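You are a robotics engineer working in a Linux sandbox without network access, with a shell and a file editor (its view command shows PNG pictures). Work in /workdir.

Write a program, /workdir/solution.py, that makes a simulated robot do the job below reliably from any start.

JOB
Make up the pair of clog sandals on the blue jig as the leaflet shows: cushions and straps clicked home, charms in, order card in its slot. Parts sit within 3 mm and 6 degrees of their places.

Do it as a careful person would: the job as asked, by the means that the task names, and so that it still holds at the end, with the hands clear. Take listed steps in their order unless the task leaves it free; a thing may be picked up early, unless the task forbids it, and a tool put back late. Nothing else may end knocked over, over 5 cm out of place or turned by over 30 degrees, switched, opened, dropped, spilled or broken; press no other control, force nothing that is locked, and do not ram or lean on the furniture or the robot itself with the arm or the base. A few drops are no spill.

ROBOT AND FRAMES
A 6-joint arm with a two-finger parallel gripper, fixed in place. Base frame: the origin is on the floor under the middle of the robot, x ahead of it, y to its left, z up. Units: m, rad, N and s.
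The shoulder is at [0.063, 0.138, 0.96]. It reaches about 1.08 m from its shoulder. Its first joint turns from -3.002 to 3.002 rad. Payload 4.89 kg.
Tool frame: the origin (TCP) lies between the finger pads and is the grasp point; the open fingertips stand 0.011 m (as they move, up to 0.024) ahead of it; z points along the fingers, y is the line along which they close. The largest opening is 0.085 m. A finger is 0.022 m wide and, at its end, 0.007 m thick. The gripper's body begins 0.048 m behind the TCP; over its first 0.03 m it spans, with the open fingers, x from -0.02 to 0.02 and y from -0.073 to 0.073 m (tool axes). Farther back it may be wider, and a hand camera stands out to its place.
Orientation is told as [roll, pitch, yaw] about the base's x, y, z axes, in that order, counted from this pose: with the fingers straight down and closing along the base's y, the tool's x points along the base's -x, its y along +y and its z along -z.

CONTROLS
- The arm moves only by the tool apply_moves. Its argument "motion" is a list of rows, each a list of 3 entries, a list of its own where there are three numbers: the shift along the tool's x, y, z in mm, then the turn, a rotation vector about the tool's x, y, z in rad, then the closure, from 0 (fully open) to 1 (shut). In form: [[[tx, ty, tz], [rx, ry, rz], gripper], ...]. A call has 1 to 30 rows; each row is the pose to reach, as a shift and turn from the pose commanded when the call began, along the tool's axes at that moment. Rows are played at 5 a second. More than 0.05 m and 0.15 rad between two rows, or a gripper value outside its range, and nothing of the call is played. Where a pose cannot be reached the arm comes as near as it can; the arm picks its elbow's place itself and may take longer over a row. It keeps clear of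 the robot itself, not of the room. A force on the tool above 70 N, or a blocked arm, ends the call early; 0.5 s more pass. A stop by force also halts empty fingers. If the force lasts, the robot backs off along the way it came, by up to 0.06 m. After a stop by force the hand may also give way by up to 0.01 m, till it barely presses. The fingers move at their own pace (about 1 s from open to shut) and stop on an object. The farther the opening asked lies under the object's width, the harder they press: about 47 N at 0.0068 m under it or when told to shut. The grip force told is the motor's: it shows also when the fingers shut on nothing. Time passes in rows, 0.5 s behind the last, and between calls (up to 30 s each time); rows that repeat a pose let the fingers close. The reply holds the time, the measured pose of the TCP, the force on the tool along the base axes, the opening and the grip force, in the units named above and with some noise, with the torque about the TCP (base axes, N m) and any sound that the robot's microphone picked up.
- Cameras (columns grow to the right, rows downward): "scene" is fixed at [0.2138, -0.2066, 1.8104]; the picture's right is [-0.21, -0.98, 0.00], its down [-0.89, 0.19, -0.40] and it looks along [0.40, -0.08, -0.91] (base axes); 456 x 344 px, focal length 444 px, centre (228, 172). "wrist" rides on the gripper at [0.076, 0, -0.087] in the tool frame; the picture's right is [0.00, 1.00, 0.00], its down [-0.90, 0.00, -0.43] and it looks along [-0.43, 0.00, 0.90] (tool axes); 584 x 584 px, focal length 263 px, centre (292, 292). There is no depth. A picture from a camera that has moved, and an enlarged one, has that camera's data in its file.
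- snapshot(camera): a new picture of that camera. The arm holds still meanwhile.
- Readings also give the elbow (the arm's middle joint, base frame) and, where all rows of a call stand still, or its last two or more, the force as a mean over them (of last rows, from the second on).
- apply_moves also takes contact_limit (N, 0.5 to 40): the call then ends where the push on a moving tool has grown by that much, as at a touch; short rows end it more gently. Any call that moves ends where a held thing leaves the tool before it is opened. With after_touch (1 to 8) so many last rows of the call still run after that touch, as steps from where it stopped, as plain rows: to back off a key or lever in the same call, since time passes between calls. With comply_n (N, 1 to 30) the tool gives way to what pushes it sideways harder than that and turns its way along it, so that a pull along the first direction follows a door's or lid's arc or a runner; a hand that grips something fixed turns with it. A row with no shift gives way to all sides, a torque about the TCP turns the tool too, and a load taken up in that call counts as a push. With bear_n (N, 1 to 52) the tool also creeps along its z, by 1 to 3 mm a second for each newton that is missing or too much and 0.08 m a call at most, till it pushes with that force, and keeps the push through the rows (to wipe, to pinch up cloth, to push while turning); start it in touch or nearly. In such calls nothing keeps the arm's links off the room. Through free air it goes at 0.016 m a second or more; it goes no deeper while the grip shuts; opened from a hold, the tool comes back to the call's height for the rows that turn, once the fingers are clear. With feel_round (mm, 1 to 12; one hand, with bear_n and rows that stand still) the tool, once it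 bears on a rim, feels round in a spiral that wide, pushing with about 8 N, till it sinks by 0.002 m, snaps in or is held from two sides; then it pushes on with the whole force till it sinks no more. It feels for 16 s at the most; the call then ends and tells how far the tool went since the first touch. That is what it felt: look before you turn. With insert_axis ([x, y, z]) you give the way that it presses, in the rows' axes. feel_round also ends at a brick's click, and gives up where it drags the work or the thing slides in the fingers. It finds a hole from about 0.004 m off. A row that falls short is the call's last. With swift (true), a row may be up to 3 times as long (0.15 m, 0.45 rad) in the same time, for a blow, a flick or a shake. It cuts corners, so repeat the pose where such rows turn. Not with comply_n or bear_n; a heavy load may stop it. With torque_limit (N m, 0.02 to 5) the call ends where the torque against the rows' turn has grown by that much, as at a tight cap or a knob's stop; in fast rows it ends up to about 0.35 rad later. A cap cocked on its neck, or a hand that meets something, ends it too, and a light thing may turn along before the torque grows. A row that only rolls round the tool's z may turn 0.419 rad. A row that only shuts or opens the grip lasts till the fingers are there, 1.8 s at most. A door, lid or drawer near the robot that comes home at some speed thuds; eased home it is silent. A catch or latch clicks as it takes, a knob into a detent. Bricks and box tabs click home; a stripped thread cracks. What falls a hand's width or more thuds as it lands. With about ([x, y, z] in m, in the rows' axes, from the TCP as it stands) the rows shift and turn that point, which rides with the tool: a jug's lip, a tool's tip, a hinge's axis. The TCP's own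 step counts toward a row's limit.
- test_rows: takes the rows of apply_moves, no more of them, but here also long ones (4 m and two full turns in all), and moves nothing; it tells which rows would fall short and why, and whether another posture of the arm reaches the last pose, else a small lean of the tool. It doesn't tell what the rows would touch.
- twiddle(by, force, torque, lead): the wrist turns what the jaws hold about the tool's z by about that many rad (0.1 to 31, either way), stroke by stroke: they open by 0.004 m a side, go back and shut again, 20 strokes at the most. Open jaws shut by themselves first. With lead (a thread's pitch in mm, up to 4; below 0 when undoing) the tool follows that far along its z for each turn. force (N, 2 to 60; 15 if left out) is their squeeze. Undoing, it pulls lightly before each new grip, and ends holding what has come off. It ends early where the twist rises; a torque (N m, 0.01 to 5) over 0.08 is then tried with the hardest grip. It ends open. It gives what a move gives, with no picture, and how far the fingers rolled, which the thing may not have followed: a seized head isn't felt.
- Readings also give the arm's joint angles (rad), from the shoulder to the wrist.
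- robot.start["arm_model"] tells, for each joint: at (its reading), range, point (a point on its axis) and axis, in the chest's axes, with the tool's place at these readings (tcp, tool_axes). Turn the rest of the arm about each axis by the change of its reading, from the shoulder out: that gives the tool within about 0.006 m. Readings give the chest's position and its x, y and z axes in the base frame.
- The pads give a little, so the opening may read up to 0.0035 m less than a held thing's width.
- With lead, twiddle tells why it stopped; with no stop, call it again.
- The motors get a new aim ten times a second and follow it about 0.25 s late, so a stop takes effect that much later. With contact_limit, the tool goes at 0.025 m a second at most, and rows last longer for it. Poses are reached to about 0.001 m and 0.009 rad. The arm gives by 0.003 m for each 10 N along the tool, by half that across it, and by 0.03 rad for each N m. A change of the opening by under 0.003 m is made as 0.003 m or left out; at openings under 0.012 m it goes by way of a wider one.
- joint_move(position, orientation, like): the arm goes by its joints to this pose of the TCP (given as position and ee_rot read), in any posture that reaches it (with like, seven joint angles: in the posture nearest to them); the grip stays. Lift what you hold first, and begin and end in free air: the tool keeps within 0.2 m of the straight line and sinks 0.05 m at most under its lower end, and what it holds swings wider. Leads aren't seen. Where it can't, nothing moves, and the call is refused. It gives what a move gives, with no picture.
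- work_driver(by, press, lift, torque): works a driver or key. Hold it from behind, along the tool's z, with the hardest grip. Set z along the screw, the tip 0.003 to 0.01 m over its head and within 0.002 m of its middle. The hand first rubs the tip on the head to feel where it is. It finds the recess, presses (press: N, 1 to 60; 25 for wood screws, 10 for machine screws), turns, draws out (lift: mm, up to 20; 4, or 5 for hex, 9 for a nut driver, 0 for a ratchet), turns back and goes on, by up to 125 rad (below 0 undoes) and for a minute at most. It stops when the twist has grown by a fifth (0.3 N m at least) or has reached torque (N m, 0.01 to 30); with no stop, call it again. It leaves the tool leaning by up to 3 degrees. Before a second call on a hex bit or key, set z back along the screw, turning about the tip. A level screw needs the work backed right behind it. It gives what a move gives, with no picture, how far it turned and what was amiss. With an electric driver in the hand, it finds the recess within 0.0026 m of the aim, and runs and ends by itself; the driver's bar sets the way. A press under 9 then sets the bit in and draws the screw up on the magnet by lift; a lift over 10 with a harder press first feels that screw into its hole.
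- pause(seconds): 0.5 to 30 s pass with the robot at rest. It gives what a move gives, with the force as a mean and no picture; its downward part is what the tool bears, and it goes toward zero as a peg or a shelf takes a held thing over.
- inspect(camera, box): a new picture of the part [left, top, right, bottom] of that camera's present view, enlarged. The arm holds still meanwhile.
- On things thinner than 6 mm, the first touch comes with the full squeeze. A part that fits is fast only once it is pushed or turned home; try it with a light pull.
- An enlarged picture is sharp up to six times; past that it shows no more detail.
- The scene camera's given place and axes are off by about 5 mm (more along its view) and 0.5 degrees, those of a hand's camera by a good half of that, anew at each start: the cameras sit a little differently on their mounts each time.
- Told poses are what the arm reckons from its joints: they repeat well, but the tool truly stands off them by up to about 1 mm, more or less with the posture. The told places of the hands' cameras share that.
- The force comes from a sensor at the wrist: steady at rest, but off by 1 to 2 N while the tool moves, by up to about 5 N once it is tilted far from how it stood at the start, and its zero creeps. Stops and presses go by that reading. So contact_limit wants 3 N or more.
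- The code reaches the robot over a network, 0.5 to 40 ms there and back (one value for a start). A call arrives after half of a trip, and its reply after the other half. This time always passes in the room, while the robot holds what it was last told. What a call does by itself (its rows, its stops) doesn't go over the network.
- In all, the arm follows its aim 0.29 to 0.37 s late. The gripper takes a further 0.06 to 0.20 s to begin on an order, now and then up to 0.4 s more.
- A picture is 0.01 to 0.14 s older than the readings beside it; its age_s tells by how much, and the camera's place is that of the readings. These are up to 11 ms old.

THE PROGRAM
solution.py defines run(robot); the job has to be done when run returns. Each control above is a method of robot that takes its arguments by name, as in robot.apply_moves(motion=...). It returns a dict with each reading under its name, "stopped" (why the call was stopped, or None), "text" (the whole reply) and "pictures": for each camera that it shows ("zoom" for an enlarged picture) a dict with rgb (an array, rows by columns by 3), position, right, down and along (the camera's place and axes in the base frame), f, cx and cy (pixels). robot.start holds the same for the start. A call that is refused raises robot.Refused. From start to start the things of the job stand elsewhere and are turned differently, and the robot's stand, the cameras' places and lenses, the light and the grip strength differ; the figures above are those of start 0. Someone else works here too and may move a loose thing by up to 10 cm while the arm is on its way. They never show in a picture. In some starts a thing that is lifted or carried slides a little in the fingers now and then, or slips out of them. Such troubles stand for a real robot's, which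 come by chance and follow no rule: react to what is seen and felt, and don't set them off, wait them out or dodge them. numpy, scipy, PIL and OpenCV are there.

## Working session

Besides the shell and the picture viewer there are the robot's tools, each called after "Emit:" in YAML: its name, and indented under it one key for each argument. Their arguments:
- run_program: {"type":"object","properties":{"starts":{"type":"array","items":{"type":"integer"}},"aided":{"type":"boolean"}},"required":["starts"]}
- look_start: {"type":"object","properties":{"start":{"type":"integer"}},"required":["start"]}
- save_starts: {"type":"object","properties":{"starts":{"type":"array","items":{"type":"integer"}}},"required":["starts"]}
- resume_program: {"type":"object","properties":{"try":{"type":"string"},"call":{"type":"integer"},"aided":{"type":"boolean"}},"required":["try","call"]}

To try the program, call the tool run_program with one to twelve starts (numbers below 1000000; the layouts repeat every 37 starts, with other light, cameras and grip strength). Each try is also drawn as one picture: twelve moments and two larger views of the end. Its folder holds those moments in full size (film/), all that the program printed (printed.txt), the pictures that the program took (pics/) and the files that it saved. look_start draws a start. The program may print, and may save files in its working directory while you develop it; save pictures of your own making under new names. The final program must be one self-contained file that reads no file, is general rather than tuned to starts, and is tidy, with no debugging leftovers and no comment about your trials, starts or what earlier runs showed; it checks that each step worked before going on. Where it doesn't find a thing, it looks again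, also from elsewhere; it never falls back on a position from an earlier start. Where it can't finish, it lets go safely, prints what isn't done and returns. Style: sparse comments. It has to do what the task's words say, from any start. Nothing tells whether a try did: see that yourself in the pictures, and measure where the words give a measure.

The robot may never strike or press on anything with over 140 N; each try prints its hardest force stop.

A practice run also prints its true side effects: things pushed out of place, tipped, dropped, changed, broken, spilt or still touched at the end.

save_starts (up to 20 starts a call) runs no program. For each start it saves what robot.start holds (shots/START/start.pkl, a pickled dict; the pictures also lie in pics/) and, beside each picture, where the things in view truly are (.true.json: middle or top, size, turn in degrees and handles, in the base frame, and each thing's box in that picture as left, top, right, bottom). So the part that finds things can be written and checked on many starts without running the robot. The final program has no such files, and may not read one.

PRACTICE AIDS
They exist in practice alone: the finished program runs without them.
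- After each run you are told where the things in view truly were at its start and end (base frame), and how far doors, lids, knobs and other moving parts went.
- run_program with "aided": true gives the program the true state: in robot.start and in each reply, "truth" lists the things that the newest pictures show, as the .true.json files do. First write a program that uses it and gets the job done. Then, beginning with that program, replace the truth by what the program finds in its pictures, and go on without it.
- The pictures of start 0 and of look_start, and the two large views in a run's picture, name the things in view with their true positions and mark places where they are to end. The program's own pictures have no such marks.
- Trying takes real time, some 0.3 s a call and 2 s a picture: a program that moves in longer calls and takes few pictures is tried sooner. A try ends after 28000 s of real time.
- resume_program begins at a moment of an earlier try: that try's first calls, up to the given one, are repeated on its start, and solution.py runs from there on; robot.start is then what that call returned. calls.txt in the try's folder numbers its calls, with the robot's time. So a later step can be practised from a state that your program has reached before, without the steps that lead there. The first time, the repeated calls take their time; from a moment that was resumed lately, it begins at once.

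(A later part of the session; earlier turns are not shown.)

```bash
cd /workdir; cat dev/job.py
```

```text
from bench import *
from contextlib import suppress

CHARM_TURNS = range(0, 360, 45)
STRAP_SEAT = 12.0


class Step:
    """One part to fit. Its seat is given on the part of an earlier step; it engages `entry` above the seat,
    may be let go `slack` above it, and may stand at any of the turns."""

    def __init__(self, name, kind, base, seat, entry, slack, turns=(0,), clicks=False):
        self.name, self.kind, self.base, self.seat = name, kind, base, pose(seat)
        self.entry, self.slack, self.turns, self.clicks = entry, slack, turns, clicks
        self.on_pins = base is not None and base.kind is TIP
        self.thing, self.above, self.turned = None, [], 0
        self.tries = self.nudges = self.clicks_before = 0

    def stands_on(self, other):
        return self is other or (self.base is not None and self.base.stands_on(other))

    def place(self, turned=None):
        """A sole has some play on its pins, and is set straight along the jig."""
        T = self.base.thing.T @ self.seat
        if self.kind.large:
            T = pose(T[:3, 3], self.base.base.thing.T[:3, :3])
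        return T @ spin(EZ, self.turned if turned is None else turned)


def leaflet_steps():
    jig = Step('jig', JIG_KIND, None, (0, 0, 0), 0, 0)
    jig.thing, rounds = Thing(JIG_KIND, np.eye(4)), []
    for side, word, sole_kind in ((1, 'left', LEFT_SOLE), (-1, 'right', RIGHT_SOLE)):
        tip = Step(f'{word} heel tip', TIP, jig, (POCKET_X, side * POCKET_Y, JIG_TOP), 4, 1.5)
        heel = Step(f'{word} heel', HEEL, tip, (0, 0, 8), 37, 6)
        sole = Step(f'{word} sole', sole_kind, tip, (0, 0, 0), 21, 0)
        cushion = Step(f'{word} cushion', CUSHION, sole, (0, 0, 40), 5, 1.5, (0, 180), True)
        toe, instep = (Step(f'{word} {kind.name}', kind, sole, (x, -side * y, STRAP_SEAT), 10, 4, (0, 180), True)
                       for kind, (x, y, _) in ((TOE_STRAP, TOE_SLOTS), (INSTEP_STRAP, INSTEP_SLOTS)))
        daisies = [Step(f'{word} daisy {n}', DAISY, toe, (0, y, 31.4), 8, 4, CHARM_TURNS) for n, y in ((1, 13.5), (2, -13.5))]
        stud = Step(f'{word} stud', STUD, instep, (0, 0, 41.4), 8, 4, CHARM_TURNS)
        tip.above, heel.above, sole.above = [heel], [sole], [cushion]
        rounds.append([[tip], [heel], [sole], [cushion], [toe], [instep], daisies, [stud]])
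    card = Step('order card', CARD, jig, (CARD_X, 0, 16.5), 12.5, 4)
    return [step for left, right in zip(*rounds) for step in left + right] + [card]


def misplacement(kind, A, B):
    """How far a part's middle lies from where it should, and by how many degrees it is turned."""
    turned = angle(A[:3, 2], B[:3, 2]) if kind.small else np.degrees(np.linalg.norm(offset(A, B)[3:]))
    return np.linalg.norm(apply(A, kind.middle) - apply(B, kind.middle)), turned


class Job(Bench):
    def __init__(self, robot):
        super().__init__(robot)
        self.steps = leaflet_steps()
        self.jig = self.steps[0].base
        self.held = self.source = self.focus = None
        self.dice = np.random.default_rng(0)
        STATE['job'] = self  #dbg

    def plan(self, thing, step=None):
        """A grip that takes the part to the step's seat, or else to a better place on the board."""
        kind, space = thing.kind, self.space
        seats = [step.place(turned) for turned in step.turns] if step else []
        costs, gaps = pick_costs(space, kind, thing.T)
        plan = best_place(space, kind, costs, gaps, seats, step.slack) if step else None

        def whole_cost(first):
            second = step and best_place(space, kind, *pick_costs(space, kind, first.place), seats, step.slack)
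            return first.cost + (second.cost if second else 10 + 1.5 * self.dice.random())

        for places in self.stages(kind, thing.T) if plan is None and np.isfinite(costs).any() else ():
            plan = min(filter(None, (best_place(space, kind, costs, gaps, [place], 1.0, True) for place in places)), key=whole_cost, default=None)
            if plan:
                break
        if plan:  #dbg
            log('plan', 'staged' if plan.staged else 'direct', 'cost', plan.cost, 'w', plan.width, 'gap', plan.gap, 'short', plan.short, 'slants', slant(thing.T @ plan.grip), slant(plan.place @ plan.grip), 'place', plan.place)  #dbg
        return plan

    def pick(self, thing, plan):
        hand, scene, kind = self.hand, self.scene, thing.kind
        opened = opening_for(plan.width, plan.gap)
        self.map_room()
        self.travel(backed(thing.T @ plan.grip, BACK_OFF), opened)
        view, others = scene.weigh(hand.look(thing.points(), 8)), scene.neighbours(kind, thing.T)
        T = refine(kind.shape, thing.T, [view], (2.5, 1.5, 1), np.array([0.8, 0.8, 0.3, 0.01, 0.01, 0.03]), others=others).T
        score = scene.judge(kind, T, [view], scene.fixed[2:] + others)
        keep('hover', [view], [Thing(kind, T, score)])  #dbg
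        log('hover', score, offset(thing.T, T)[:3], offset(thing.T, T)[3:] * 57.3)  #dbg
        if score < 0.4:
            raise Trouble(f'the {kind.name} has moved')
        thing.T = T
        stopped = hand.play(hand.line(T @ plan.grip, 5) + [T @ plan.grip], contact_limit=6)
        if stopped and np.linalg.norm(offset(hand.T, T @ plan.grip)[:3]) < 2:
            stopped = hand.move(pose(0.8 * EZ) @ hand.aim)
        if stopped:
            hand.arm.shunned.append(T @ plan.grip)
        else:
            hand.grip(max(plan.width - (5 if kind is CUSHION else 9), 0))
        log('gripped', hand.width, 'of', plan.width, 'force', hand.reply['grasp_force'], hand.force, stopped, offset(T @ plan.grip, hand.T)[:3])  #dbg
        if stopped or not hand.holds() or not -4 < hand.width - plan.width < 3:
            hand.grip(opened)
            hand.move(backed(hand.aim, BACK_OFF), 10)
            raise Trouble(f'the fingers did not get hold of the {kind.name}')
        self.held, self.source = Thing(kind, inv(hand.T) @ T), T
        self.held.T[1, 3] = inv(plan.grip)[1, 3]
        scene.loose.remove(thing)
        self.map_room()
        check(hand.move(pose((45 if kind is HEEL else 25) * EZ) @ hand.aim, 8))

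    def see_held(self):
        """Put right the held part's pose in the tool's frame."""
        hand, held, kind = self.hand, self.held, self.held.kind
        if not hand.holds():
            raise Trouble(f'the {kind.name} has slipped out')
        view = self.scene.weigh(hand.look(apply(hand.T, held.points()), 10))
        local, pivot, shape = view.seen_from(view.tool), (finger_reach(hand.width) - 10) * EZ, kind.shape
        if kind is CUSHION:
            across = np.abs(held.T[1, :2])
            shape = cushion_shape(1 + (hand.width / (across @ [50.4, 41.8]) - 1) * (1.2 * across - 0.2) * across.max())
        lever = np.linalg.norm(held.T[:3, 3] - pivot)

        def fit(T, shift, tilt):
            spread = np.array([shift, 0.3 + 0.02 * lever, shift, 0.02, tilt, 0.02])
            return refine(shape, T, [local], (2.5, 1.5, 1, 0.6), spread, 400)

        def gain(other):
            """A slide along the line of sight hardly shows, so it needs more proof."""
            along = abs((other.T - held.T)[:3, 3] @ unit(held.T[:3, 3] - local.T[:3, 3]))
            return other.score - 0.04 - 0.015 * min(along, 5)

        best = fit(held.T, 0.8, 0.03)
        first = best.score  #dbg
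        if best.score < 0.85:
            slid = [fit(T, 1.5, 0.05) for T in slips(shape, held.T, local, pivot)]
            best = max((other for other in slid if gain(other) > best.score), key=gain, default=best)
        log('in hand', first, best.score, offset(held.T, best.T)[:3], offset(held.T, best.T)[3:] * 57.3)  #dbg
        keep('in hand', [view], [Thing(kind, view.tool @ best.T, best.score)])  #dbg
        held.T, held.score = best.T, best.score

    def carry(self, place, height):
        """Bring the held part to that height over a place, however it has slid in the fingers."""
        hand = self.hand
        for _ in range(3):
            above = pose(height * EZ) @ place
            T = above @ inv(self.held.T)
            if not hand.arm.links(T, 1)[0]:
                raise Trouble(f'the {self.held.kind.name} is held too awkwardly')
            if np.linalg.norm(offset(hand.aim, T)[:2]) < 30 and np.linalg.norm(offset(hand.aim, T)[3:]) < 0.5:
                check(hand.move(T, 10))
            else:
                self.travel(T, load=apply(self.held.T, self.held.kind.dust))
            self.see_held()
            shift, turned = misplacement(self.held.kind, hand.T @ self.held.T, above)
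            if shift < 4 and turned < 4:
                break

    def refit(self, thing, views, hiding=(), doubt=1.0):
        """Fit a part that stands level at a known height. Returns how well it shows."""
        others = self.scene.neighbours(thing.kind, thing.T) + list(hiding)
        spread = np.array([doubt, doubt, 0.01, 1e-4, 1e-4, doubt / thing.kind.size])
        fit = refine(thing.kind.shape, thing.T, views, (2.5 * doubt, 1.5, 1, 0.6), spread, 600, others)
        log('refit', thing.kind.name, fit.score, fit.seen, offset(thing.T, fit.T)[:2], offset(thing.T, fit.T)[5] * 57.3, '->', fit.T[:2, 3], rotvec(fit.T)[2] * 57.3)  #dbg
        keep('refit', views, [Thing(thing.kind, fit.T, fit.score)])  #dbg
        if fit.score > 0.45:
            thing.T = fit.T
        return fit.score

    def trace(self, step, view):
        """Find the jig or a sole anew. If it has moved, so has all that stands on it."""
        thing, before = step.thing, step.thing.T
        moves = [spin(EZ, a) for a in range(-6, 7, 2)] if step.base else map(pose, lattice(range(-8, 9, 4), range(-8, 9, 4), [0]))
        others, spread = self.scene.neighbours(thing.kind, before), np.array([3, 3, 0.01, 1e-4, 1e-4, 0.03])
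        fits = (refine(thing.kind.shape, before @ move, [view], (4, 2.5, 1.5, 1), spread, 400, others) for move in moves)
        fit = max(fits, key=lambda fit: fit.score)
        moved = np.linalg.norm(apply(fit.T, thing.kind.shape.vertices) - thing.points(), axis=1).max()
        log('trace', step.name, fit.score, fit.seen, 'moved', moved, '->', fit.T[:2, 3], rotvec(fit.T)[2] * 57.3)  #dbg
        keep('trace', [view], [Thing(thing.kind, fit.T, fit.score)])  #dbg
        if fit.score > 0.55 and moved > 1.3:
            for other in [self.jig] + self.steps:
                if other.thing and other.stands_on(step):
                    other.thing.T = fit.T @ inv(before) @ other.thing.T
            self.scene.set_fitted(self.scene.fitted)

    def straighten(self, step):
        """Turn a sole back in line by closing the fingers on its waist."""
        hand, grips, opened = self.hand, grips_of(step.kind), FULL_OPEN - 8
        poses = pose(step.thing.T[:3, 3], self.jig.thing.T[:3, :3]) @ grips.poses
        cost = grips.costs + slant(poses) / 15 + np.abs(hand.arm.roll(poses)) / 10
        cost[self.space.clearance(poses, opened, opened) < 4] = np.inf
        if np.isfinite(cost.min()):
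            self.travel(backed(poses[cost.argmin()], BACK_OFF), opened)
            stopped = hand.move(poses[cost.argmin()], 5, contact_limit=5) or hand.grip(grips.widths[0] - 5)
            log('straightened', stopped, hand.width, hand.force)  #dbg
            hand.grip(opened)
            check(hand.move(backed(hand.aim, BACK_OFF), 10))

    def see_work(self):
        """The jig lies loose and the soles have play on it: see where they stand now, and keep the soles in line."""
        soles = [step for step in self.steps if step.kind.large and step.thing]
        for _ in range(3):
            view = self.gaze(apply(self.jig.thing.T, 20 * EZ), 175, 330, (10, 20, 0), must=130)
            for step in [self.jig] + soles:
                self.trace(step, view)
            self.map_room()
            askew = [step for step in soles if angle(step.thing.T[:3, 0], self.jig.thing.T[:3, 0]) > 1.2 and step.nudges < 3]
            if not askew:
                break
            askew[0].nudges += 1
            self.straighten(askew[0])

    def see_seat(self, step):
        if not step.kind.large:
            around = apply(step.place(), level(circle(step.kind.size / 2 + 12, n=8), step.entry * (step.kind is not HEEL)))
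            views = [self.hand.look(around)]
            if step.base.kind is JIG_KIND:
                views.append(self.hand.look(step.base.thing.points(), 5))
            self.refit(step.base.thing, views, [(step.kind.shape, views[0].tool @ self.held.T)])

    def lower(self, step, feel):
        """Bring the held part down into its seat, feeling round for it if told to. Returns whether it went in."""
        hand = self.hand
        seated = step.place() @ inv(self.held.T)
        short = max(0, 1.2 - self.space.clearance(seated[None], hand.width, opening_for(hand.width, 3), leeway=1)[0])
        if short > step.slack + 1.5:
            raise Trouble(f'the {step.kind.name} is held too awkwardly')
        near = pose((step.entry + 2.5) * EZ) @ seated
        if hand.move(pose(3 * EZ) @ near, 5, contact_limit=5) or hand.land(near, self.held.T[:3, 3]):
            return False
        rest = max(short, float(step.clicks))
        goal = pose((short - 1 if short > 1 else -4) * EZ) @ seated

        def is_in():
            log('   lowered', offset(seated, hand.T)[:3], 'short', short, hand.force, (hand.reply['stopped'] or '')[:60])  #dbg
            return hand.holds() and hand.T[2, 3] - seated[2, 3] < rest + min(2.5, (step.entry - 2 - rest) / 2)

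        for limit in (5, 6 if step.kind is CARD or step.on_pins else 12):
            hand.move(pose((goal[2, 3] - hand.aim[2, 3]) * EZ) @ hand.aim, 1 if step.kind is CARD else 2, contact_limit=limit)
            if is_in():
                return True
        if step.kind is CUSHION:
            return hand.holds()
        if feel and hand.holds():
            hand.play([hand.aim] * 3, bear_n=9, feel_round=3, insert_axis=(-hand.aim[2, :3]).tolist())
            log('   felt', hand.reply['stopped'])  #dbg
            return is_in()
        return False

    def let_go(self, back):
        hand = self.hand
        hand.grip(opening_for(hand.width, 3.5))
        self.held = None
        check(hand.move(back @ hand.aim, 10))

    def insert(self, step, plan):
        hand, kind = self.hand, step.kind
        step.turned += np.degrees(rotvec(inv(step.place()) @ plan.place)[2])
        for attempt in range(4):
            self.carry(step.place(), step.entry + (14 if attempt else 22))
            self.see_seat(step)
            if self.lower(step, attempt > 0 and not step.on_pins):
                break
            check(hand.move(pose(8 * EZ) @ hand.aim, 4))
        else:
            raise Trouble(f'the {kind.name} does not go in')
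        thing = Thing(kind, step.place())
        self.scene.loose.append(thing)
        self.let_go(pose(40 * EZ))
        self.confirm(step, thing)

    def fingertips_on(self, point):
        """Upright poses, all the way round, with the shut fingertips on that point."""
        return np.array([self.hand.arm.with_roll(point + finger_reach(0) * EZ, -EZ, roll) for roll in np.radians(range(-150, 151, 15))])

    def press(self, thing, force, spot=(0, 0)):
        """Press on a part's top with the shut fingertips, up to that force or till it clicks."""
        hand, clicks = self.hand, self.hand.clicks
        top = apply(thing.T, [*spot, thing.kind.shape.vertices[:, 2].max()])
        poses = self.fingertips_on(top + 8 * EZ)
        self.map_room(thing)
        cost = np.abs(hand.arm.roll(poses) - hand.arm.roll(hand.aim)) + 10 * np.maximum(14 - self.space.clearance(poses, 0, 0), 0)
        self.map_room()
        self.travel(pose(15 * EZ) @ poses[cost.argmin()], 0)
        check(hand.move(poses[cost.argmin()], 8))
        zero = hand.force
        hand.move(pose(-14 * EZ) @ hand.aim, 2, contact_limit=4)
        log('   touch', hand.T[2, 3] - finger_reach(0) - top[2])  #dbg
        for _ in range(16):
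            push = hand.force - zero
            if hand.clicks > clicks or push[2] > force or hand.T[2, 3] < top[2] + finger_reach(0) - 7:
                break
            # The arm yields slantwise; giving way to the sideways force keeps the jig from being dragged.
            if hand.play([pose(np.r_[0.35 * push[:2], -3]) @ hand.aim]):
                break
            log('   press', hand.T[:3, 3] - top - finger_reach(0) * EZ, hand.force - zero, hand.clicks - clicks)  #dbg
        check(hand.move(pose((35 + hand.T[2, 3] - hand.aim[2, 3]) * EZ) @ hand.aim, 8))

    def sits(self, step, thing):
        """Whether the part is seen at its place; a doubt is settled from several sides."""
        kind, place = thing.kind, step.place()
        thing.T = place
        score = self.refit(thing, [self.hand.look(thing.points(), 8)])
        shift, turned = misplacement(kind, thing.T, place)
        if score > 0.65 and shift < 1.4 + kind.large and turned < 3:
            return True
        views, others = self.close_ups(thing), self.scene.neighbours(kind, thing.T)
        fits = (refine(kind.shape, place, views, reaches, np.array([3, 3, 3, 0.1, 0.1, 0.1]), 300, self.scene.fixed[2:] + others)
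                for reaches in ((5, 3, 2, 1.2, 0.8), (2.5, 2, 1.2, 0.8)))
        fit = max(fits, key=lambda fit: fit.score)
        thing.T = fit.T
        if not kind.large:
            self.refit(step.base.thing, views, doubt=1.5)
        shift, turned = misplacement(kind, thing.T, step.place())
        keep('sits', views, [Thing(kind, fit.T, fit.score)])  #dbg
        log('sits?', fit.score, shift, turned, offset(step.place(), fit.T)[:3])  #dbg
        upright = kind.small or kind is CARD or step.clicks or angle(fit.T[:3, 2], EZ) < 2
        if fit.score > 0.55 and shift < 2.3 + (kind.large or kind is CARD) / 2 and turned < 5.5 and upright:
            thing.T = pose(np.r_[fit.T[:2, 3], place[2, 3]], tipped(fit.T[:3, :3], EZ))
            return True
        return False

    def confirm(self, step, thing):
        """See that the part sits, press it home where it needs that, and count it as fitted."""
        hand, kind, clicks = self.hand, step.kind, step.clicks_before
        self.focus = thing.middle
        if not self.sits(step, thing) and not (step.clicks and hand.clicks > clicks):
            lean = offset(step.place(), thing.T)
            if kind is CARD or np.linalg.norm(lean[:2]) > 2 or not 0 < lean[2] < step.entry - 1.5:
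                raise Trouble(f'the {kind.name} does not sit in its place')
            self.press(thing, 8)
            if not self.sits(step, thing):
                raise Trouble(f'the {kind.name} does not sit in its place')
        if step.clicks:
            ends = [(12, 0), (-12, 0)] if kind is CUSHION else [(0, 17), (0, -17)]
            for spot in [(0, 0)] + ends:
                if hand.clicks == clicks:
                    self.press(thing, 55, spot)
            if hand.clicks == clicks:
                raise Trouble(f'the {kind.name} does not click')
        self.scene.loose.remove(thing)
        step.thing = thing
        self.scene.set_fitted(self.scene.fitted + [thing])
        self.map_room()
        if kind is HEEL:
            self.refit(step.base.thing, [hand.look(step.base.thing.points(), 8)])

    def recheck(self, steps):
        """Look again at those of the fitted parts that nothing holds down; one that is out of place counts as loose again."""
        for step in steps[::-1]:
            thing = step.thing
            if thing and not step.clicks and not any(other.thing for other in step.above):
                self.gaze(thing.middle, thing.kind.size / 2 + 8, 330 if thing.kind.large else 170, (25, 35, 15))
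                if not self.sits(step, thing):
                    log('UNDONE', step.name)  #dbg
                    step.thing = None
                    self.scene.set_fitted([other for other in self.scene.fitted if other is not thing])
                    self.scene.loose.append(thing)
                    self.map_room()

    def set_down(self, place):
        hand, kind = self.hand, self.held.kind
        self.carry(place, 25)
        down = place @ inv(self.held.T)
        hand.move(pose(-3 * EZ) @ down, 2, contact_limit=3.5)
        log('set down', offset(down, hand.T)[:3])  #dbg
        thing = Thing(kind, hand.T @ self.held.T)
        self.scene.loose.append(thing)
        self.focus = thing.middle
        self.let_go(pose(25 * EZ) if abs(thing.T[2, 2]) > 0.9 else pose(-BACK_OFF * hand.aim[:3, 2]))
        self.map_room()

    def drag(self, thing):
        """Draw a part out of a corner with the shut fingertips."""
        hand, kind, ways = self.hand, thing.kind, []
        self.map_room(thing)
        points = apply(thing.T, kind.dust)
        top = np.r_[points[points[:, 2] > points[:, 2].max() - 1, :2].mean(0), points[:, 2].max()]
        poses = self.fingertips_on(top)
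        for shift in level(circle(26, n=16), 0):
            path = [pose(k * shift) for k in (0, 0.25, 0.5, 0.75, 1)]
            rise = max((height_at(self.space.heights, apply(P, points)) - points[:, 2]).max() for P in path[1:])
            room = np.min([self.space.clearance(P @ poses, 0, 0) for P in path], 0)
            if room.max() > 2:
                handy = pick_costs(self.space, kind, path[-1] @ thing.T)[0].min()
                ways.append((min(handy, 6) + max(rise - 1.5, 0) + self.dice.random(), shift, poses[room.argmax()]))
        self.map_room()
        if not ways:
            raise Trouble(f'the {kind.name} cannot be taken')
        _, shift, T = min(ways, key=lambda way: way[0])
        self.travel(pose(20 * EZ) @ T, 0)
        hand.move(pose(-5 * EZ) @ T, 2, contact_limit=3)
        log('drag', shift, 'touch', offset(T, hand.T)[:3])  #dbg
        hand.move(pose(-1.5 * EZ) @ hand.aim)
        hand.move(pose(shift) @ hand.aim, 3, contact_limit=10)
        log('   dragged', offset(T, hand.T)[:3], hand.force)  #dbg
        check(hand.move(pose(30 * EZ) @ hand.aim, 8))
        self.look_round(top)

    def clear_round(self, thing):
        """Move aside a loose part that keeps the fingers from this one."""
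        near = [other for other in self.scene.loose if other is not thing and other.kind is not CARD
                and np.linalg.norm(other.middle - thing.middle) < (other.kind.size + thing.kind.size) / 2 + 70]
        near.sort(key=lambda other: np.linalg.norm(other.points() - thing.middle, axis=1).min())
        for blockers in [[other] for other in near] + [near]:
            self.map_room(thing, *blockers)
            if blockers and self.plan(thing):
                for other in blockers:
                    self.focus = other.middle
                    self.examine(other)
                    self.map_room(other)
                    plan = self.plan(other)
                    if plan:
                        self.pick(other, plan)
                        return self.set_down(plan.place)
        self.drag(thing)

    def attempt(self, step):
        self.scene.seats = [(step.kind, step.place())]
        things = [thing for thing in self.scene.loose if thing.kind is step.kind]
        if not things:
            self.focus = None
            return self.survey(NEAR_SIDES + ELSEWHERE)
        things.sort(key=lambda thing: np.linalg.norm(thing.middle - step.place()[:3, 3]))
        for thing in things:
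            self.focus = thing.middle
            self.examine(thing)
            if self.scene.at_seat(thing.kind, thing.T) and not thing.doubted:
                thing.doubted = True
                step.turned += thing.kind.small * np.degrees(rotvec(inv(step.place()) @ thing.T)[2])
                return self.confirm(step, thing)
            self.map_room(thing)
            plan = self.plan(thing, step)
            if plan:
                self.pick(thing, plan)
                return self.set_down(plan.place) if plan.staged else self.insert(step, plan)
        self.clear_round(things[0])

    def put_back(self):
        """Set the held part down where it lay, or where else its hold allows."""
        hand, held = self.hand, self.held
        hand.move(pose(30 * EZ) @ hand.aim, 6)
        self.map_room()
        places = np.array([self.source] + [place for group in self.stages(held.kind, self.source) for place in group])
        room = self.space.clearance(places @ inv(held.T), hand.width, opening_for(hand.width, 3.5), leeway=0.5)
        self.set_down(places[np.minimum(room, -2).argmax()])

    def recover(self):
        """Empty the hand, and see afresh how things lie where the trouble was."""
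        hand = self.hand
        hand.rest(1.0)
        spot = apply(hand.T, self.held.middle) if self.held else self.focus
        if self.held and hand.holds():
            self.put_back()
        elif self.held:
            self.focus, self.held = spot, None
        hand.move(pose(25 * EZ) @ hand.aim, 10)
        if self.focus is not None:
            self.map_room()
            self.look_round(self.focus)
            self.recheck([step for step in self.steps if step.thing and np.linalg.norm((step.thing.middle - spot)[:2]) < 80])

    def undone(self):
        return [step for step in self.steps if step.thing is None]

    def assemble(self):
        troubled, checked = False, False
        while self.undone() or not checked:
            step = (self.undone() or self.steps[-1:])[0]
            if step.tries == 0:
                step.clicks_before = self.hand.clicks
            step.tries += 1
            if step.tries > 20:
                raise Trouble(f'the {step.name} could not be fitted')
            try:
                if troubled:
                    self.recover()
                    troubled = False
                elif step.thing:
                    self.see_work()
                    self.recheck(self.steps)
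                    checked = True
                else:
                    log('==', step.name, step.tries)  #dbg
                    checked = False
                    self.see_work()
                    self.attempt(step)
            except Trouble as trouble:
                log('TROUBLE', trouble)  #dbg
                troubled = True

    def withdraw(self):
        """Leave the hand empty and clear of the work."""
        hand = self.hand
        if self.held and hand.holds():
            with suppress(Trouble):
                self.put_back()
        if self.held and hand.holds():
            hand.move(pose((TABLE - hand.aim[2, 3]) * EZ) @ hand.aim, 4, contact_limit=4)
            hand.grip(opening_for(hand.width, 3.5))
        hand.move(pose(30 * EZ) @ hand.aim, 10)
        if self.space:
            self.travel(HOME, FULL_OPEN)


def run(robot):
    job = Job(robot)
    try:
        job.get_bearings()
        job.survey(NEAR_SIDES)
        job.assemble()
    except Exception as trouble:
        print('Stopped:', trouble)
        import traceback; traceback.print_exc(file=sys.stdout)  #dbg
    with suppress(Trouble):
        job.withdraw()
    names = ', '.join(step.name for step in job.undone())
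    print(f'Not done: {names}' if names else 'The sandals are made up.')
```

```bash
cd /workdir; cat dev/bench.py dev/scene.py
```

```text
from survey import *

HOME = pose([0, 0, 260], DOWNWARD)
NEAR_SIDES = [(x, side * y) for side in (1, -1) for x, y in ((-90, 240), (-90, 410), (120, 410), (120, 240))[::side]]
ELSEWHERE = [(100, 0), (-110, 0), (-80, -560), (150, -560), (300, -360), (300, 360)]


class Bench:
    """Gets about over the bench and keeps track of what lies on it."""

    def __init__(self, robot):
        self.hand, self.scene, self.space = Hand(robot), Scene(), None

    def map_room(self, *without):
        self.space = Space(self.scene, self.hand.arm, [thing for thing in self.scene.loose if thing not in without])

    def raised(self, T, height):
        T = pose(np.r_[T[:2, 3], max(T[2, 3], height)], T[:3, :3])
        inward = unit((self.hand.arm.shoulder - T[:3, 3]) * [1, 1, 0])
        for _ in range(15):
            if self.hand.arm.links(T, 0.8)[0]:
                break
            T = pose(8 * inward) @ T
        return T

    def route(self, A, B, widths, load):
        hand = self.hand
        for height in range(60, 421, 20):
            up, over = self.raised(A, height), self.raised(B, height)
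            middle = hand.sweep(up, over)
            if self.space.path_clear([up] + middle, widths, load, 8):
                rise = hand.line(up, start=A) if np.linalg.norm(offset(A, up)) > 1 else []
                fall = hand.line(B, start=over) if np.linalg.norm(offset(B, over)) > 1 else []
                return rise + middle + fall
        return None

    def travel(self, T, width=None, load=None):
        """Go to T through free air."""
        hand = self.hand
        widths = (hand.width, hand.width if width is None else width)
        path = self.route(hand.aim, T, widths, load)
        if path is None:
            home = hand.arm.with_roll(HOME[:3, 3], -EZ, hand.arm.roll(hand.aim) / 2 + hand.arm.roll(T) / 2)
            legs = self.route(hand.aim, home, widths, load), self.route(home, T, widths, load)
            if None in legs:
                raise Trouble('there is no free way')
            path = legs[0] + legs[1]
        check(hand.play(path + [T], width))
        hand.aim = hand.T

    def gaze(self, point, radius, distance, slants, earlier=(), must=None, hidden_by=None):
        """A picture of that spot from a free place, as far round as may be from the earlier ones."""
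        hand, poses, sights = self.hand, [], []
        for off in np.radians(slants):
            for around in np.radians(np.arange(0, 360, 30) if off else [0]):
                axis = turn(EZ * around) @ EY
                sight = turn(axis * off) @ -EZ
                for share in (0.35, 0.7, 1.0) if off else (0,):
                    for yaw in np.radians(np.arange(0, 360, 30)):
                        R = turn(axis * off * share) @ turn(EZ * yaw) @ DOWNWARD
                        poses.append(pose(point - distance * sight - R @ hand.mount[:3, 3], R))
                        sights.append((*sight, off))
        poses, sights = np.array(poses), np.array(sights)
        q = np.einsum('ni,nij->nj', sights[:, :3], (poses @ hand.mount)[:, :3, :3])
        across, down = np.degrees(np.arctan2(q[:, 0], q[:, 2])), np.degrees(np.arctan2(q[:, 1], q[:, 2]))
        half = np.degrees(np.arctan((must or radius) / distance))
        cost = np.abs(down + 17) / 40 + np.abs(across) / 40 + np.abs(sights[:, 3] - np.radians(slants[0])) * 5
        cost += 0.5 * np.max([down + half - 8, half - down - 47, np.abs(across) + half - 47, 0 * down], 0)
        cost += np.abs(hand.arm.roll(poses) - hand.arm.roll(hand.aim)) / 3
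        cost += np.linalg.norm(poses[:, :3, 3] - hand.aim[:3, 3], axis=1) / 600
        for view in earlier:
            apart = np.degrees(np.arccos(np.clip(sights[:, :3] @ unit(point - view.T[:3, 3]), -1, 1)))
            cost += np.maximum(65 - apart, 0) / 12
        if hidden_by is not None:
            rays = point - sights[:, None, :3] * np.arange(3, 120, 3)[:, None]
            cost += 3 * (rays[..., 2] < height_at(hidden_by, rays)).any(1)
        cost[self.space.clearance(poses, 0, FULL_OPEN, 20) <= 20] = np.inf
        if np.isinf(cost.min()):
            raise Trouble('there is no place to look from')
        self.travel(poses[cost.argmin()], FULL_OPEN)
        return self.scene.weigh(hand.look(point + np.r_[level(circle(radius, n=8), 0), [EZ * min(radius, 45)]], 3))

    def get_bearings(self):
        """Find the jig, the camera's true mount and the leaflet; the jig gives the work frame."""
        hand, scene = self.hand, self.scene
        for _ in range(3):
            jig = find_jig(hand)
            if jig is not None:
                hand.set_frame(jig)
                jig, misfit = calibrate(hand)
                hand.set_frame(jig)
                log('jig', inv(hand.base), misfit, 'mount', inv(MOUNT) @ hand.mount)  #dbg
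                if misfit < 0.8:
                    break
        else:
            raise Trouble('the jig was not found')
        for y in (0, 60, -60):
            T = pose([0, y, 300], turn(-EY * 0.8) @ DOWNWARD)
            check(hand.play(hand.sweep(hand.aim, T) + [T]))
            leaflet = find_leaflet(hand.look())
            if leaflet is not None:
                scene.fix(LEAFLET, leaflet)
                break
        else:
            raise Trouble('the leaflet was not found')
        T = pose([76, 0, 290], DOWNWARD)
        check(hand.play(hand.sweep(hand.aim, T) + [T]))
        scene.learn_light([hand.look()])
        self.map_room()

    def survey(self, spots):
        views = [self.gaze(np.array([x, y, 0.0]), 200, 390, (0, 10, 20, 30, 40), must=150) for x, y in spots]
        self.scene.review(views)
        self.map_room()
        keep('survey', views, self.scene.loose)  #dbg
        log('missing', [(k.name, self.scene.missing(k)) for k in KINDS if self.scene.missing(k)], 'least', min([(round(t.score, 2), t.kind.name) for t in self.scene.loose] or [0]))  #dbg

    def look_round(self, point, radius=140):
        views = []
        for _ in range(2):
            views.append(self.gaze(np.r_[point[:2], 0], radius + 40, 2.7 * radius, (15, 25, 35), views, radius))
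        self.scene.review(views)
        self.map_room()
        keep('round', views, self.scene.loose)  #dbg
        log('missing', [(k.name, self.scene.missing(k)) for k in KINDS if self.scene.missing(k)])  #dbg

    def close_ups(self, thing):
        kind, views = thing.kind, []
        self.map_room(thing)
        hidden_by = self.space.heights
        self.map_room()
        distance, slants = (330, (20, 30, 40)) if kind.large else (165, (45, 35, 25, 12)) if kind.small else (195, (33, 43, 23, 10))
        for _ in range(3 if kind.small else 2):
            radius = kind.size / 2 + (15 if kind.large else 28)
            views.append(self.gaze(thing.middle, radius, distance, slants, views, kind.size / 2, hidden_by))
        return views

    def examine(self, thing):
        """Look closely at a loose part and put its pose right."""
        scene, kind = self.scene, thing.kind
        views = self.close_ups(thing)
        scene.loose.remove(thing)
        found = scene.settle(kind, thing.T, views)
        if kind.small or found.score < SURE:
            for view in views[:2]:
                other = scene.identify(kind, view, view.project(thing.middle), 8 * view.scale(thing.middle), views)
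                found = max(found, other, key=lambda t: t.score)
        keep('examine', views, [found])  #dbg
        log('examined', kind.name, found.score, found.T, 'tilt', angle(found.T[:3, 2], EZ), 'moved', found.middle - thing.middle)  #dbg
        if found.score < 0.5:
            scene.phantoms.append(thing)
            raise Trouble(f'the {kind.name} is not where it was seen')
        thing.T, thing.score = found.T, found.score
        scene.loose.append(thing)

    def free_spots(self, kind):
        """Up to three roomy places on the board, the nearer the better."""
        heights, shoulder, spots = self.space.heights, self.hand.arm.shoulder, []
        flat = cv2.distanceTransform(np.uint8(np.abs(heights) < 0.5), cv2.DIST_L2, 3)
        free = cv2.distanceTransform(np.uint8(heights < 0.5), cv2.DIST_L2, 3)
        x, y = np.indices(heights.shape) + MAP_CORNER[:, None, None]
        score = np.minimum(np.minimum(free, 75), flat + 67 - kind.size / 2) - 0.03 * np.hypot(x - shoulder[0], y - shoulder[1])
        score[flat < min(kind.size / 2, 60) + 5] = -np.inf
        while len(spots) < 3 and np.isfinite(score.max()):
            i = np.unravel_index(score.argmax(), score.shape)
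            spots.append(np.array([x[i], y[i], 0]))
            score[np.hypot(x - x[i], y - y[i]) < 90] = -np.inf
        return spots

    def stages(self, kind, T):
        """Ways to set a part down on the board, grouped by stance, the handiest stance first."""
        tilt, spots = angle(T[:3, 2], EZ), self.free_spots(kind)
        if kind.small:
            ups = np.array(charm_ups(45, 82, tilt)[:3 if tilt > 120 else 2 if tilt > 60 else 1])
            ups = ups @ turn(EZ * np.arctan2(T[2, 1], T[2, 0])).T
        else:
            ups = [EZ] + [EX, -EX] * int(tilt > 150) + [R[2] for R in kind.stances(T[:3, :3]) if R[2, 2] < 0.9]
        for up in ups:
            places = []
            for spot in spots:
                for yaw in range(0, 360, 30):
                    R = turn(EZ * np.radians(yaw)) @ tipped(np.eye(3), up)
                    place = self.scene.rest(kind, pose(spot - R @ kind.middle, R))
                    if np.abs(height_at(self.space.roomy, apply(place, kind.dust))).max() < 0.5:
                        places.append(place)
            yield places
from vision import *
from scipy.optimize import linprog

# For each paint, against the board: mean brightness, redness and yellowness (as logarithms), their spreads,
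# and how redness follows brightness and yellowness follows both.
COLOURS = {
    BLACK: (-0.98, -0.07, -0.21, 0.185, 0.03, 0.032, -0.04, -0.06, 0.96),
    BROWN: (-0.51, 0.12, -0.06, 0.224, 0.044, 0.044, -0.19, -0.27, 1.27),
    TAN: (-0.31, 0.19, 0.27, 0.138, 0.022, 0.053, -0.02, -0.08, 1),
    CREAM: (0.29, -0.09, -0.16, 0.109, 0.024, 0.021, -0.01, -0.02, 0.27),
    RED: (-0.71, 0.67, -0.02, 0.345, 0.155, 0.077, -0.17, -0.29, -0.21),
    LEATHER: (-0.92, 0.29, 0.23, 0.379, 0.069, 0.088, -0.2, -0.23, 1.38),
    WHITE: (0.33, -0.14, -0.26, 0.164, 0.021, 0.024, -0.07, -0.1, 0.8),
    YELLOW: (0, 0, 0.52, 0.151, 0.027, 0.157, -0.1, -1.07, 4.38),
    GOLD: (-0.41, 0.07, 0.57, 0.384, 0.051, 0.151, -0.24, -0.82, 1.98),
    STEEL: (-0.7, -0.02, -0.09, 0.667, 0.053, 0.051, -0.06, -0.06, 1.98),
    KHAKI: (-0.18, -0.02, 0.09, 0.264, 0.046, 0.05, -0.24, -0.23, 0.25),
    SHADE: (-0.34, 0, -0.01, 0.302, 0.025, 0.031, -0.15, -0.27, 0.99),
    BLUE: (-0.36, -0.22, -0.44, 0.138, 0.023, 0.024, 0.04, 0.06, 0.57),
    PINE: (0.01, -0.01, -0.01, 0.162, 0.018, 0.028, -0.07, -0.11, 0.89),
    OAK: (-0.14, 0.08, 0.04, 0.204, 0.026, 0.048, -0.16, -0.29, 1.45),
    GREY: (0.26, -0.16, -0.28, 0.124, 0.013, 0.019, -0.01, -0.02, 0.01),
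    FLOOR: (-0.5, -0.01, -0.03, 0.174, 0.025, 0.034, -0.06, -0.11, 0.88)}
MAP_CORNER, MAP_SIZE = np.array([-420.0, -800.0]), (1000, 1560)
JIG, LEAFLET = jig_shape(False), leaflet_shape()


def tints(view):
    log = np.log(cv2.GaussianBlur(view.rgb.astype(np.float32), (0, 0), 1.0) + 8)
    return np.stack([log.mean(2), log[..., 0] - log[..., 1], log[..., 1] - log[..., 2]])


def likeness(tint, paint):
    light, red, yellow, s_light, s_red, s_yellow, red_by_light, yellow_by_light, yellow_by_red = COLOURS[paint]
    a = tint[0] - light
    b = tint[1] - red - red_by_light * a
    c = tint[2] - yellow - yellow_by_light * a - yellow_by_red * b
    t = 1 / (1 + ((a / s_light) ** 2 + (b / s_red) ** 2 + (c / s_yellow) ** 2) / 5)
    return (t * t) ** 2 / (s_light * s_red * s_yellow)


def stamp(heights, shape, T):
    """Raise a height map of 1 mm cells to the shape's upper side."""
    triangles = apply(T, shape.triangles) - np.r_[MAP_CORNER, 0]
    normals = unit(shape.normals @ T[:3, :3].T)
    for t, n in zip(triangles[normals[:, 2] > 0.02], normals[normals[:, 2] > 0.02]):
        x0, y0 = np.maximum(np.floor(t.min(0)[:2]), 0).astype(int)
        x1, y1 = np.minimum(np.ceil(t.max(0)[:2]) + 1, heights.shape).astype(int)
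        if x1 > x0 and y1 > y0:
            inside = np.zeros((x1 - x0, y1 - y0), np.uint8)
            cv2.fillConvexPoly(inside, np.int32((t[:, 1::-1] - [y0, x0]) * 16), 1, 8, 4)
            x, y = np.ogrid[x0:x1, y0:y1]
            z = np.clip(t[0, 2] - (n[0] * (x - t[0, 0]) + n[1] * (y - t[0, 1])) / n[2], t[:, 2].min(), t[:, 2].max())
            np.maximum(heights[x0:x1, y0:y1], z, out=heights[x0:x1, y0:y1], where=inside > 0, casting='unsafe')
    return heights


def height_at(heights, points):
    x, y = (np.clip(np.rint(points[..., i] - MAP_CORNER[i]), 0, heights.shape[i] - 1).astype(int) for i in (0, 1))
    return heights[x, y]


class Thing:
    def __init__(self, kind, T, score=0.0):
        self.kind, self.T, self.score, self.doubted = kind, T, score, False

    @property
    def middle(self):
        return apply(self.T, self.kind.middle)

    def points(self):
        return apply(self.T, self.kind.shape.vertices)


class Scene:
    """What stands on the bench, in the jig's frame: fixed things, parts already fitted, and loose parts."""

    def __init__(self):
        self.fixed, self.fitted, self.loose, self.phantoms = [], [], [], []
        self.bare = np.full(MAP_SIZE, -200, np.float32)
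        self.seats = []
        self.board, self.richness = None, 1.0
        for shape in bench_shapes() + [JIG_KIND.shape]:
            self.fix(shape, np.eye(4))

    def fix(self, shape, T):
        self.fixed.append((shape, T))
        stamp(self.bare, shape, T)
        self.set_fitted(self.fitted)

    def set_fitted(self, things):
        self.fitted, self.ground = things, self.bare.copy()
        for thing in things:
            stamp(self.ground, thing.kind.shape, thing.T)

    def backdrop(self, view):
        """The paint that each pixel would show with no loose part about."""
        paints = np.full(view.rgb.shape[:2], FLOOR, np.uint8)
        for shape, T in self.fixed + [(thing.kind.shape, thing.T) for thing in self.fitted]:
            draw(paints, shape, T, view)
        for shape, T in view.blockers:
            draw(paints, shape, T, view, paint=OTHER)
        return paints

    def learn_light(self, views):
        pairs = [(tints(view), self.backdrop(view)) for view in views]
        self.board, table = (np.median(np.concatenate([tint[:, paints == paint] for tint, paints in pairs], 1), 1)
                             for paint in (PINE, GREY))
        self.richness = float(np.clip(np.linalg.norm((self.board - table)[1:]) / 0.32, 0.6, 1.5))

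    def weigh(self, view):
        """Give the view, for each paint, the log odds that a pixel shows it rather than the backdrop."""
        paints = self.backdrop(view)
        tint = (tints(view) - self.board[:, None, None]) / np.float32([1, self.richness, self.richness])[:, None, None]
        known = np.isin(paints, (PINE, GREY, BLUE))
        if known.mean() > 0.2:
            usual = np.array([COLOURS.get(paint, [0])[0] for paint in range(OTHER + 1)])
            tint[0] -= 0.7 * np.percentile(tint[0][known] - usual[paints[known]], 60)
        like = {paint: likeness(tint, paint) for paint in COLOURS}
        anything = sum(like[paint] for paint in range(BLUE)) / BLUE
        backdrop, blur = np.zeros_like(anything), np.ones((5, 5), np.uint8)
        for paint in np.unique(paints):
            near = cv2.dilate(np.uint8(paints == paint), blur) > 0
            np.maximum(backdrop, like[paint] if paint != OTHER else anything * 4, out=backdrop, where=near)
        rest = 0.85 * backdrop + 0.15 * anything + 0.5
        view.odds = [np.clip(np.log((like[paint] + 0.1) / rest), -3, 3) for paint in range(BLUE)]
        for odds in view.odds:
            odds[paints == OTHER] = np.minimum(odds[paints == OTHER], 0)
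        view.searchable = (cv2.dilate(np.uint8(paints != FLOOR), np.ones((25, 25), np.uint8)) > 0) & (paints != OTHER)
        return view

    def gaps(self, kind, T):
        """The part's surface points and their heights over what is fixed under them."""
        points = apply(T, kind.dust)
        under = np.min([height_at(self.ground, points + d) for d in (EX, -EX, EY, -EY)], 0)
        return points, points[:, 2] - np.maximum(under, TABLE)

    def rest(self, kind, T):
        return pose(T[:3, 3] - EZ * self.gaps(kind, T)[1].min(), T[:3, :3])

    def lay(self, kind, T):
        """Where the part comes to rest from T under its own weight."""
        for _ in range(5):
            points, gaps = self.gaps(kind, T)
            centre = apply(T, kind.shape.centroid)
            arms = points - centre
            near = gaps < gaps.min() + 0.12 * kind.size
            rows = np.c_[np.ones(len(arms)), arms[:, 1], -arms[:, 0]][near]
            dz, rx, ry = linprog([1, 0, 0], -rows, gaps[near], bounds=[(None, None), (-0.1, 0.1), (-0.1, 0.1)]).x
            T = pose(centre + dz * EZ, turn([rx, ry, 0])) @ pose(-centre) @ T
            if np.hypot(rx, ry) < 0.01:
                break
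        return T

    def neighbours(self, kind, T):
        middle = apply(T, kind.middle)
        return [(thing.kind.shape, thing.T) for thing in self.loose + self.fitted if thing.T is not T
                and np.linalg.norm(thing.middle - middle) < (thing.kind.size + kind.size) / 2 + 15]

    def guesses(self, kind, view, pixel, reach, count=3):
        """The poses whose silhouettes match the picture best near that pixel."""
        spot = view.on_plane(pixel, 10)
        spot = view.on_plane(pixel, 10 + max(height_at(self.ground, spot), TABLE))
        zoom = min(1.0, np.clip(55 / kind.size, 0.55, 1.6) / view.scale(spot))
        half = np.abs(view.project(spot + 0.5 * kind.size * np.r_[np.eye(3), -np.eye(3)]) - pixel).max() * 1.15
        side, pad = int(2 * half * zoom) + 2, int(reach * zoom) + 1
        corner = pixel - side / 2 / zoom
        warp = np.float32([[zoom, 0, 0], [0, zoom, 0]])
        warp[:, 2] = (0.5 - corner) * zoom - 0.5 + pad

        def cut(image, outside):
            return cv2.warpAffine(cv2.GaussianBlur(image, (0, 0), 0.6 / zoom), warp, (side + 2 * pad,) * 2, borderValue=outside)

        odds = [cut(view.odds[kind.paints[0]], -0.3), cut(np.max([view.odds[paint] for paint in kind.paints[1:] or kind.paints], 0), -0.3)]
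        field = [0.5 * cv2.GaussianBlur(layer, (0, 0), 0.8) for layer in edge_field(cut(view.tone, 0))]
        found = []
        for R in kind.lies:
            T = pose(spot - R @ kind.middle, R)
            canvas = draw(np.full((side, side), OTHER, np.uint8), kind.shape, T, view, corner, zoom)
            masks = [np.float32(canvas == kind.paints[0]), np.float32(np.isin(canvas, kind.paints[1:]))]
            outline = outline_field(np.float32(canvas != OTHER))
            score = cv2.matchTemplate(np.dstack(odds + field), np.dstack(masks + [12 * e for e in outline]), cv2.TM_CCORR)
            _, best, _, at = cv2.minMaxLoc(score)
            found.append((best, R, pixel + (np.array(at) - pad) / zoom))
        poses = []
        for _, R, at in sorted(found, key=lambda f: -f[0]):
            if len(poses) < count and all(angle(R[:, 2], P[:3, 2]) > 25 or (not kind.small and angle(R[:, 1], P[:3, 1]) > 25) for P in poses):
                middle = spot
                for _ in range(3):
                    T = self.rest(kind, pose(middle - R @ kind.middle, R))
                    middle = view.on_plane(at, apply(T, kind.middle)[2])
                poses.append(pose(middle - R @ kind.middle, R))
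        return poses

    def judge(self, kind, T, views, others):
        """How well a pose explains the pictures, by its edges and its colours; 1 is about perfect."""
        edges, seen = agreement(kind.shape, T, views, 200, self.fixed[2:7] + others)
        colour = []
        for view in views:
            scale = view.scale(T[:3, 3])
            pixels = view.project(apply(T, kind.shape.vertices))
            low = np.maximum(pixels.min(0) - 8 * scale, 0).astype(int)
            high = np.minimum(pixels.max(0) + 8 * scale, view.rgb.shape[1::-1]).astype(int)
            window = np.s_[low[1]:high[1], low[0]:high[0]]
            canvas = np.full(np.maximum(high - low, 0)[::-1], FLOOR, np.uint8)
            if canvas.size == 0:
                continue
            for shape, To in others:
                draw(canvas, shape, To, view, low, paint=OTHER)
            draw(canvas, kind.shape, T, view, low)
            away = cv2.distanceTransform(np.uint8(canvas >= FLOOR), cv2.DIST_L2, 3)
            ring = (canvas == FLOOR) & (away > max(1.5, 0.7 * scale)) & (away < 7 * scale)
            total = area = 0
            for paint in kind.paints:
                signs, weight = np.tanh(view.odds[paint][window] / 2), 4 if kind is DAISY and paint != WHITE else 1
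                total, area = total + weight * signs[canvas == paint].sum(), area + weight * (canvas == paint).sum()
            total -= (np.max([view.odds[paint][window][ring] for paint in (kind.paints if kind.small else kind.telling)], 0) > 1.5).sum()
            colour.append(total / max(area, 1))
        return 0.7 * edges + 0.4 * np.mean(colour or [0]) - 0.5 * max(0, 0.3 - seen)

    def at_seat(self, kind, T):
        """Whether the part stands upright where it is being fitted."""
        return T[2, 2] > 0.98 and any(other is kind and np.linalg.norm((T - seat)[:2, 3]) < 4 for other, seat in self.seats)

    def settle(self, kind, T, views, reaches=None):
        """A part near that pose, fitted to those of the pictures that show it; one at rest is preferred."""
        views = [view for view in views if view.contains(view.project(apply(T, kind.middle)), 8)]
        if not views:
            return Thing(kind, T, -1)
        others, reaches = self.neighbours(kind, T), reaches or kind.reaches

        def fit(T, reaches, height, tilt):
            spread = np.array([10, 10, height, tilt, tilt, 0.5])
            return refine(kind.shape, T, views, reaches, spread, 200, self.fixed[2:7] + others).T

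        free = fit(T, reaches, *((6, 0.3) if len(views) > 1 else (1, 0.1)))
        afloat = np.clip(abs(self.gaps(kind, free)[1].min()) - 3, 0, 15) * (kind is not CARD and not self.at_seat(kind, free))
        found = [Thing(kind, free, self.judge(kind, free, views, others) - 0.04 - 0.02 * afloat)]
        if found[0].score < 0.25:
            return found[0]
        middle, tried = apply(free, kind.middle), []
        for R in kind.stances(free[:3, :3]) + [free[:3, :3]] * (not kind.small):
            T = self.lay(kind, pose(middle - R @ kind.middle, R))
            if all(angle(T[2, :3], P[2, :3]) > 2 for P in tried):
                tried.append(T)
                T = fit(self.lay(kind, fit(T, reaches[-3:-1], 0.05, 0.003)), reaches[-1:], 0.2, 0.005)
                found.append(Thing(kind, T, self.judge(kind, T, views, others)))
        return max(found, key=lambda thing: thing.score)

    def identify(self, kind, view, pixel, reach, views):
        poses = self.guesses(kind, view, pixel, reach, 4 if kind.small else 3)
        if kind is DAISY:
            poses += [T @ spin(EZ, 22.5) for T in poses]
        return max((self.settle(kind, T, views) for T in poses), key=lambda thing: thing.score)

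    def seeds(self, kind, view):
        """Patches of the kind's paints that no known part explains: middle pixel and size."""
        mask = np.uint8((np.max([view.odds[paint] for paint in kind.telling], 0) > 1.2) & view.searchable)
        known = np.zeros_like(mask)
        for thing in self.loose:
            draw(known, thing.kind.shape, thing.T, view, paint=1)
        scale = view.scale(view.on_plane(np.array(mask.shape) / 2, 0))
        grow = np.ones((2 * int(2.5 * scale) + 1,) * 2, np.uint8)
        mask = cv2.morphologyEx(mask, cv2.MORPH_OPEN, np.ones((max(2, int(1.5 * scale)),) * 2)) & (1 - cv2.dilate(known, grow))
        _, _, stats, _ = cv2.connectedComponentsWithStats(cv2.morphologyEx(mask, cv2.MORPH_CLOSE, grow))
        return [(s[:2] + s[2:4] / 2, s[2:4].max() / scale, s[4] / scale ** 2, scale) for s in stats[1:] if s[4] > kind.least * scale ** 2]

    def missing(self, kind):
        return kind.count - sum(thing.kind is kind for thing in self.loose + self.fitted)

    def admit(self, thing):
        """Take a find as a loose part, unless it is a known one or has proved false before."""
        def same(other):
            return other.kind.small == thing.kind.small and np.linalg.norm(other.middle - thing.middle) < (12 if thing.kind.small else 20)

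        refuted = sum(other.kind is thing.kind and same(other) for other in self.phantoms)
        known = self.loose + [other for other in self.fitted if other.kind is thing.kind]
        if any(map(same, known)) or refuted > (thing.score > SURE):
            return False
        self.loose.append(thing)
        return True

    def review(self, views):
        """Bring the loose parts up to date with these pictures."""
        for thing in list(self.loose):
            hiding = self.fixed[2:] + self.neighbours(thing.kind, thing.T)
            showing = [view for view in views if agreement(thing.kind.shape, thing.T, [view], 100, hiding)[1] > 0.45]
            if showing:
                found = self.settle(thing.kind, thing.T, showing)
                if found.score < (SURE + LIKELY) / 2:
                    self.loose.remove(thing)
                elif np.linalg.norm(found.middle - thing.middle) > 2:
                    thing.T = found.T
        self.search(views)

    def search(self, views, kinds=KINDS):
        """Add the loose parts that show in these pictures."""
        doubtful = []
        for kind in kinds:
            tried = []
            for other, seat in self.seats + [(CARD, CARD_RACK)]:
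                if other is kind and self.missing(kind) > 0:
                    doubtful.append(self.settle(kind, seat, views))
                    if doubtful[-1].score > SURE:
                        self.admit(doubtful.pop())
            while self.missing(kind) > 0:
                seeds = [(view, *seed) for view in views for seed in self.seeds(kind, view)]
                seeds = [s for s in seeds if not any(s[0] is v and np.linalg.norm(s[1] - p) < 3 for v, p in tried)]
                seeds.sort(key=lambda s: -min(s[3], 6 * kind.least) * (1.5 - np.abs(s[1] / len(s[0].rgb) * 2 - 1).max()))
                for view, pixel, extent, area, scale in seeds[:14 - len(tried)]:
                    tried.append((view, pixel))
                    best = self.identify(kind, view, pixel, (abs(kind.size - extent) / 2 + 4) * scale, views)
                    if best.score > SURE and self.admit(best):
                        break
                    doubtful.append(best)
                else:
                    break
        for thing in sorted(doubtful, key=lambda thing: -thing.score):
            if thing.score > LIKELY and self.missing(thing.kind) > 0:
                self.admit(thing)


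SURE, LIKELY = 0.68, 0.42


def edge_field(tone):
    """Edge strength, levelled off, times the cosine and sine of twice the edge's direction."""
    root = np.sqrt(np.maximum(tone, 0))
    dx, dy = (cv2.Sobel(root, cv2.CV_32F, *d, scale=1 / 8) for d in ((1, 0), (0, 1)))
    xx, yy, xy = ((a * b).sum(2) for a, b in ((dx, dx), (dy, dy), (dx, dy)))
    norm = xx + yy + 0.03 ** 2
    return [(xx - yy) / norm, 2 * xy / norm]


def outline_field(mask):
    dx, dy = (cv2.Sobel(mask, cv2.CV_32F, *d, scale=1 / 8) for d in ((1, 0), (0, 1)))
    norm = np.sqrt(dx * dx + dy * dy) + 1e-6
    return [(dx * dx - dy * dy) / norm, 2 * dx * dy / norm]


def find_leaflet(view):
    """The leaflet's stand, from the pattern of its twelve pictures."""
    face = pose(-3 * EZ) @ spin(EY, -60)
    cells = [(x, y, 0) for x in (40, 128, 215) for y in (-150, -50, 50, 150)]
    dark = np.concatenate([np.add(cells, d) for d in ((0, 0, 0), (-12, 0, 0), (0, -22, 0), (0, 22, 0))])
    light = np.concatenate([np.add(cells, d) for d in ((-24, -40, 0), (-24, 40, 0), (24, -42, 0), (24, 42, 0))])
    grey = cv2.GaussianBlur(view.rgb.mean(2).astype(np.float32), (0, 0), 1.5)
    x, y = np.meshgrid(np.arange(180, 290, 5), np.arange(-130, 131, 5))
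    shifts = level(np.c_[x.ravel(), y.ravel()], 0)
    best = []
    for yaw in range(-16, 17, 2):
        a, b = (sample(grey, view.project(shifts[:, None] + apply(spin(EZ, yaw) @ face, p))) for p in (light, dark))
        score = np.tanh((a - b) / 40).mean(1)
        best.append((score.max(), pose(shifts[score.argmax()]) @ spin(EZ, yaw)))
    score, T = max(best, key=lambda b: b[0])
    return refine(LEAFLET, T, [view], (6, 4), np.array([4, 4, 1e-3, 1e-4, 1e-4, 0.02])).T if score > 0.4 else None
```

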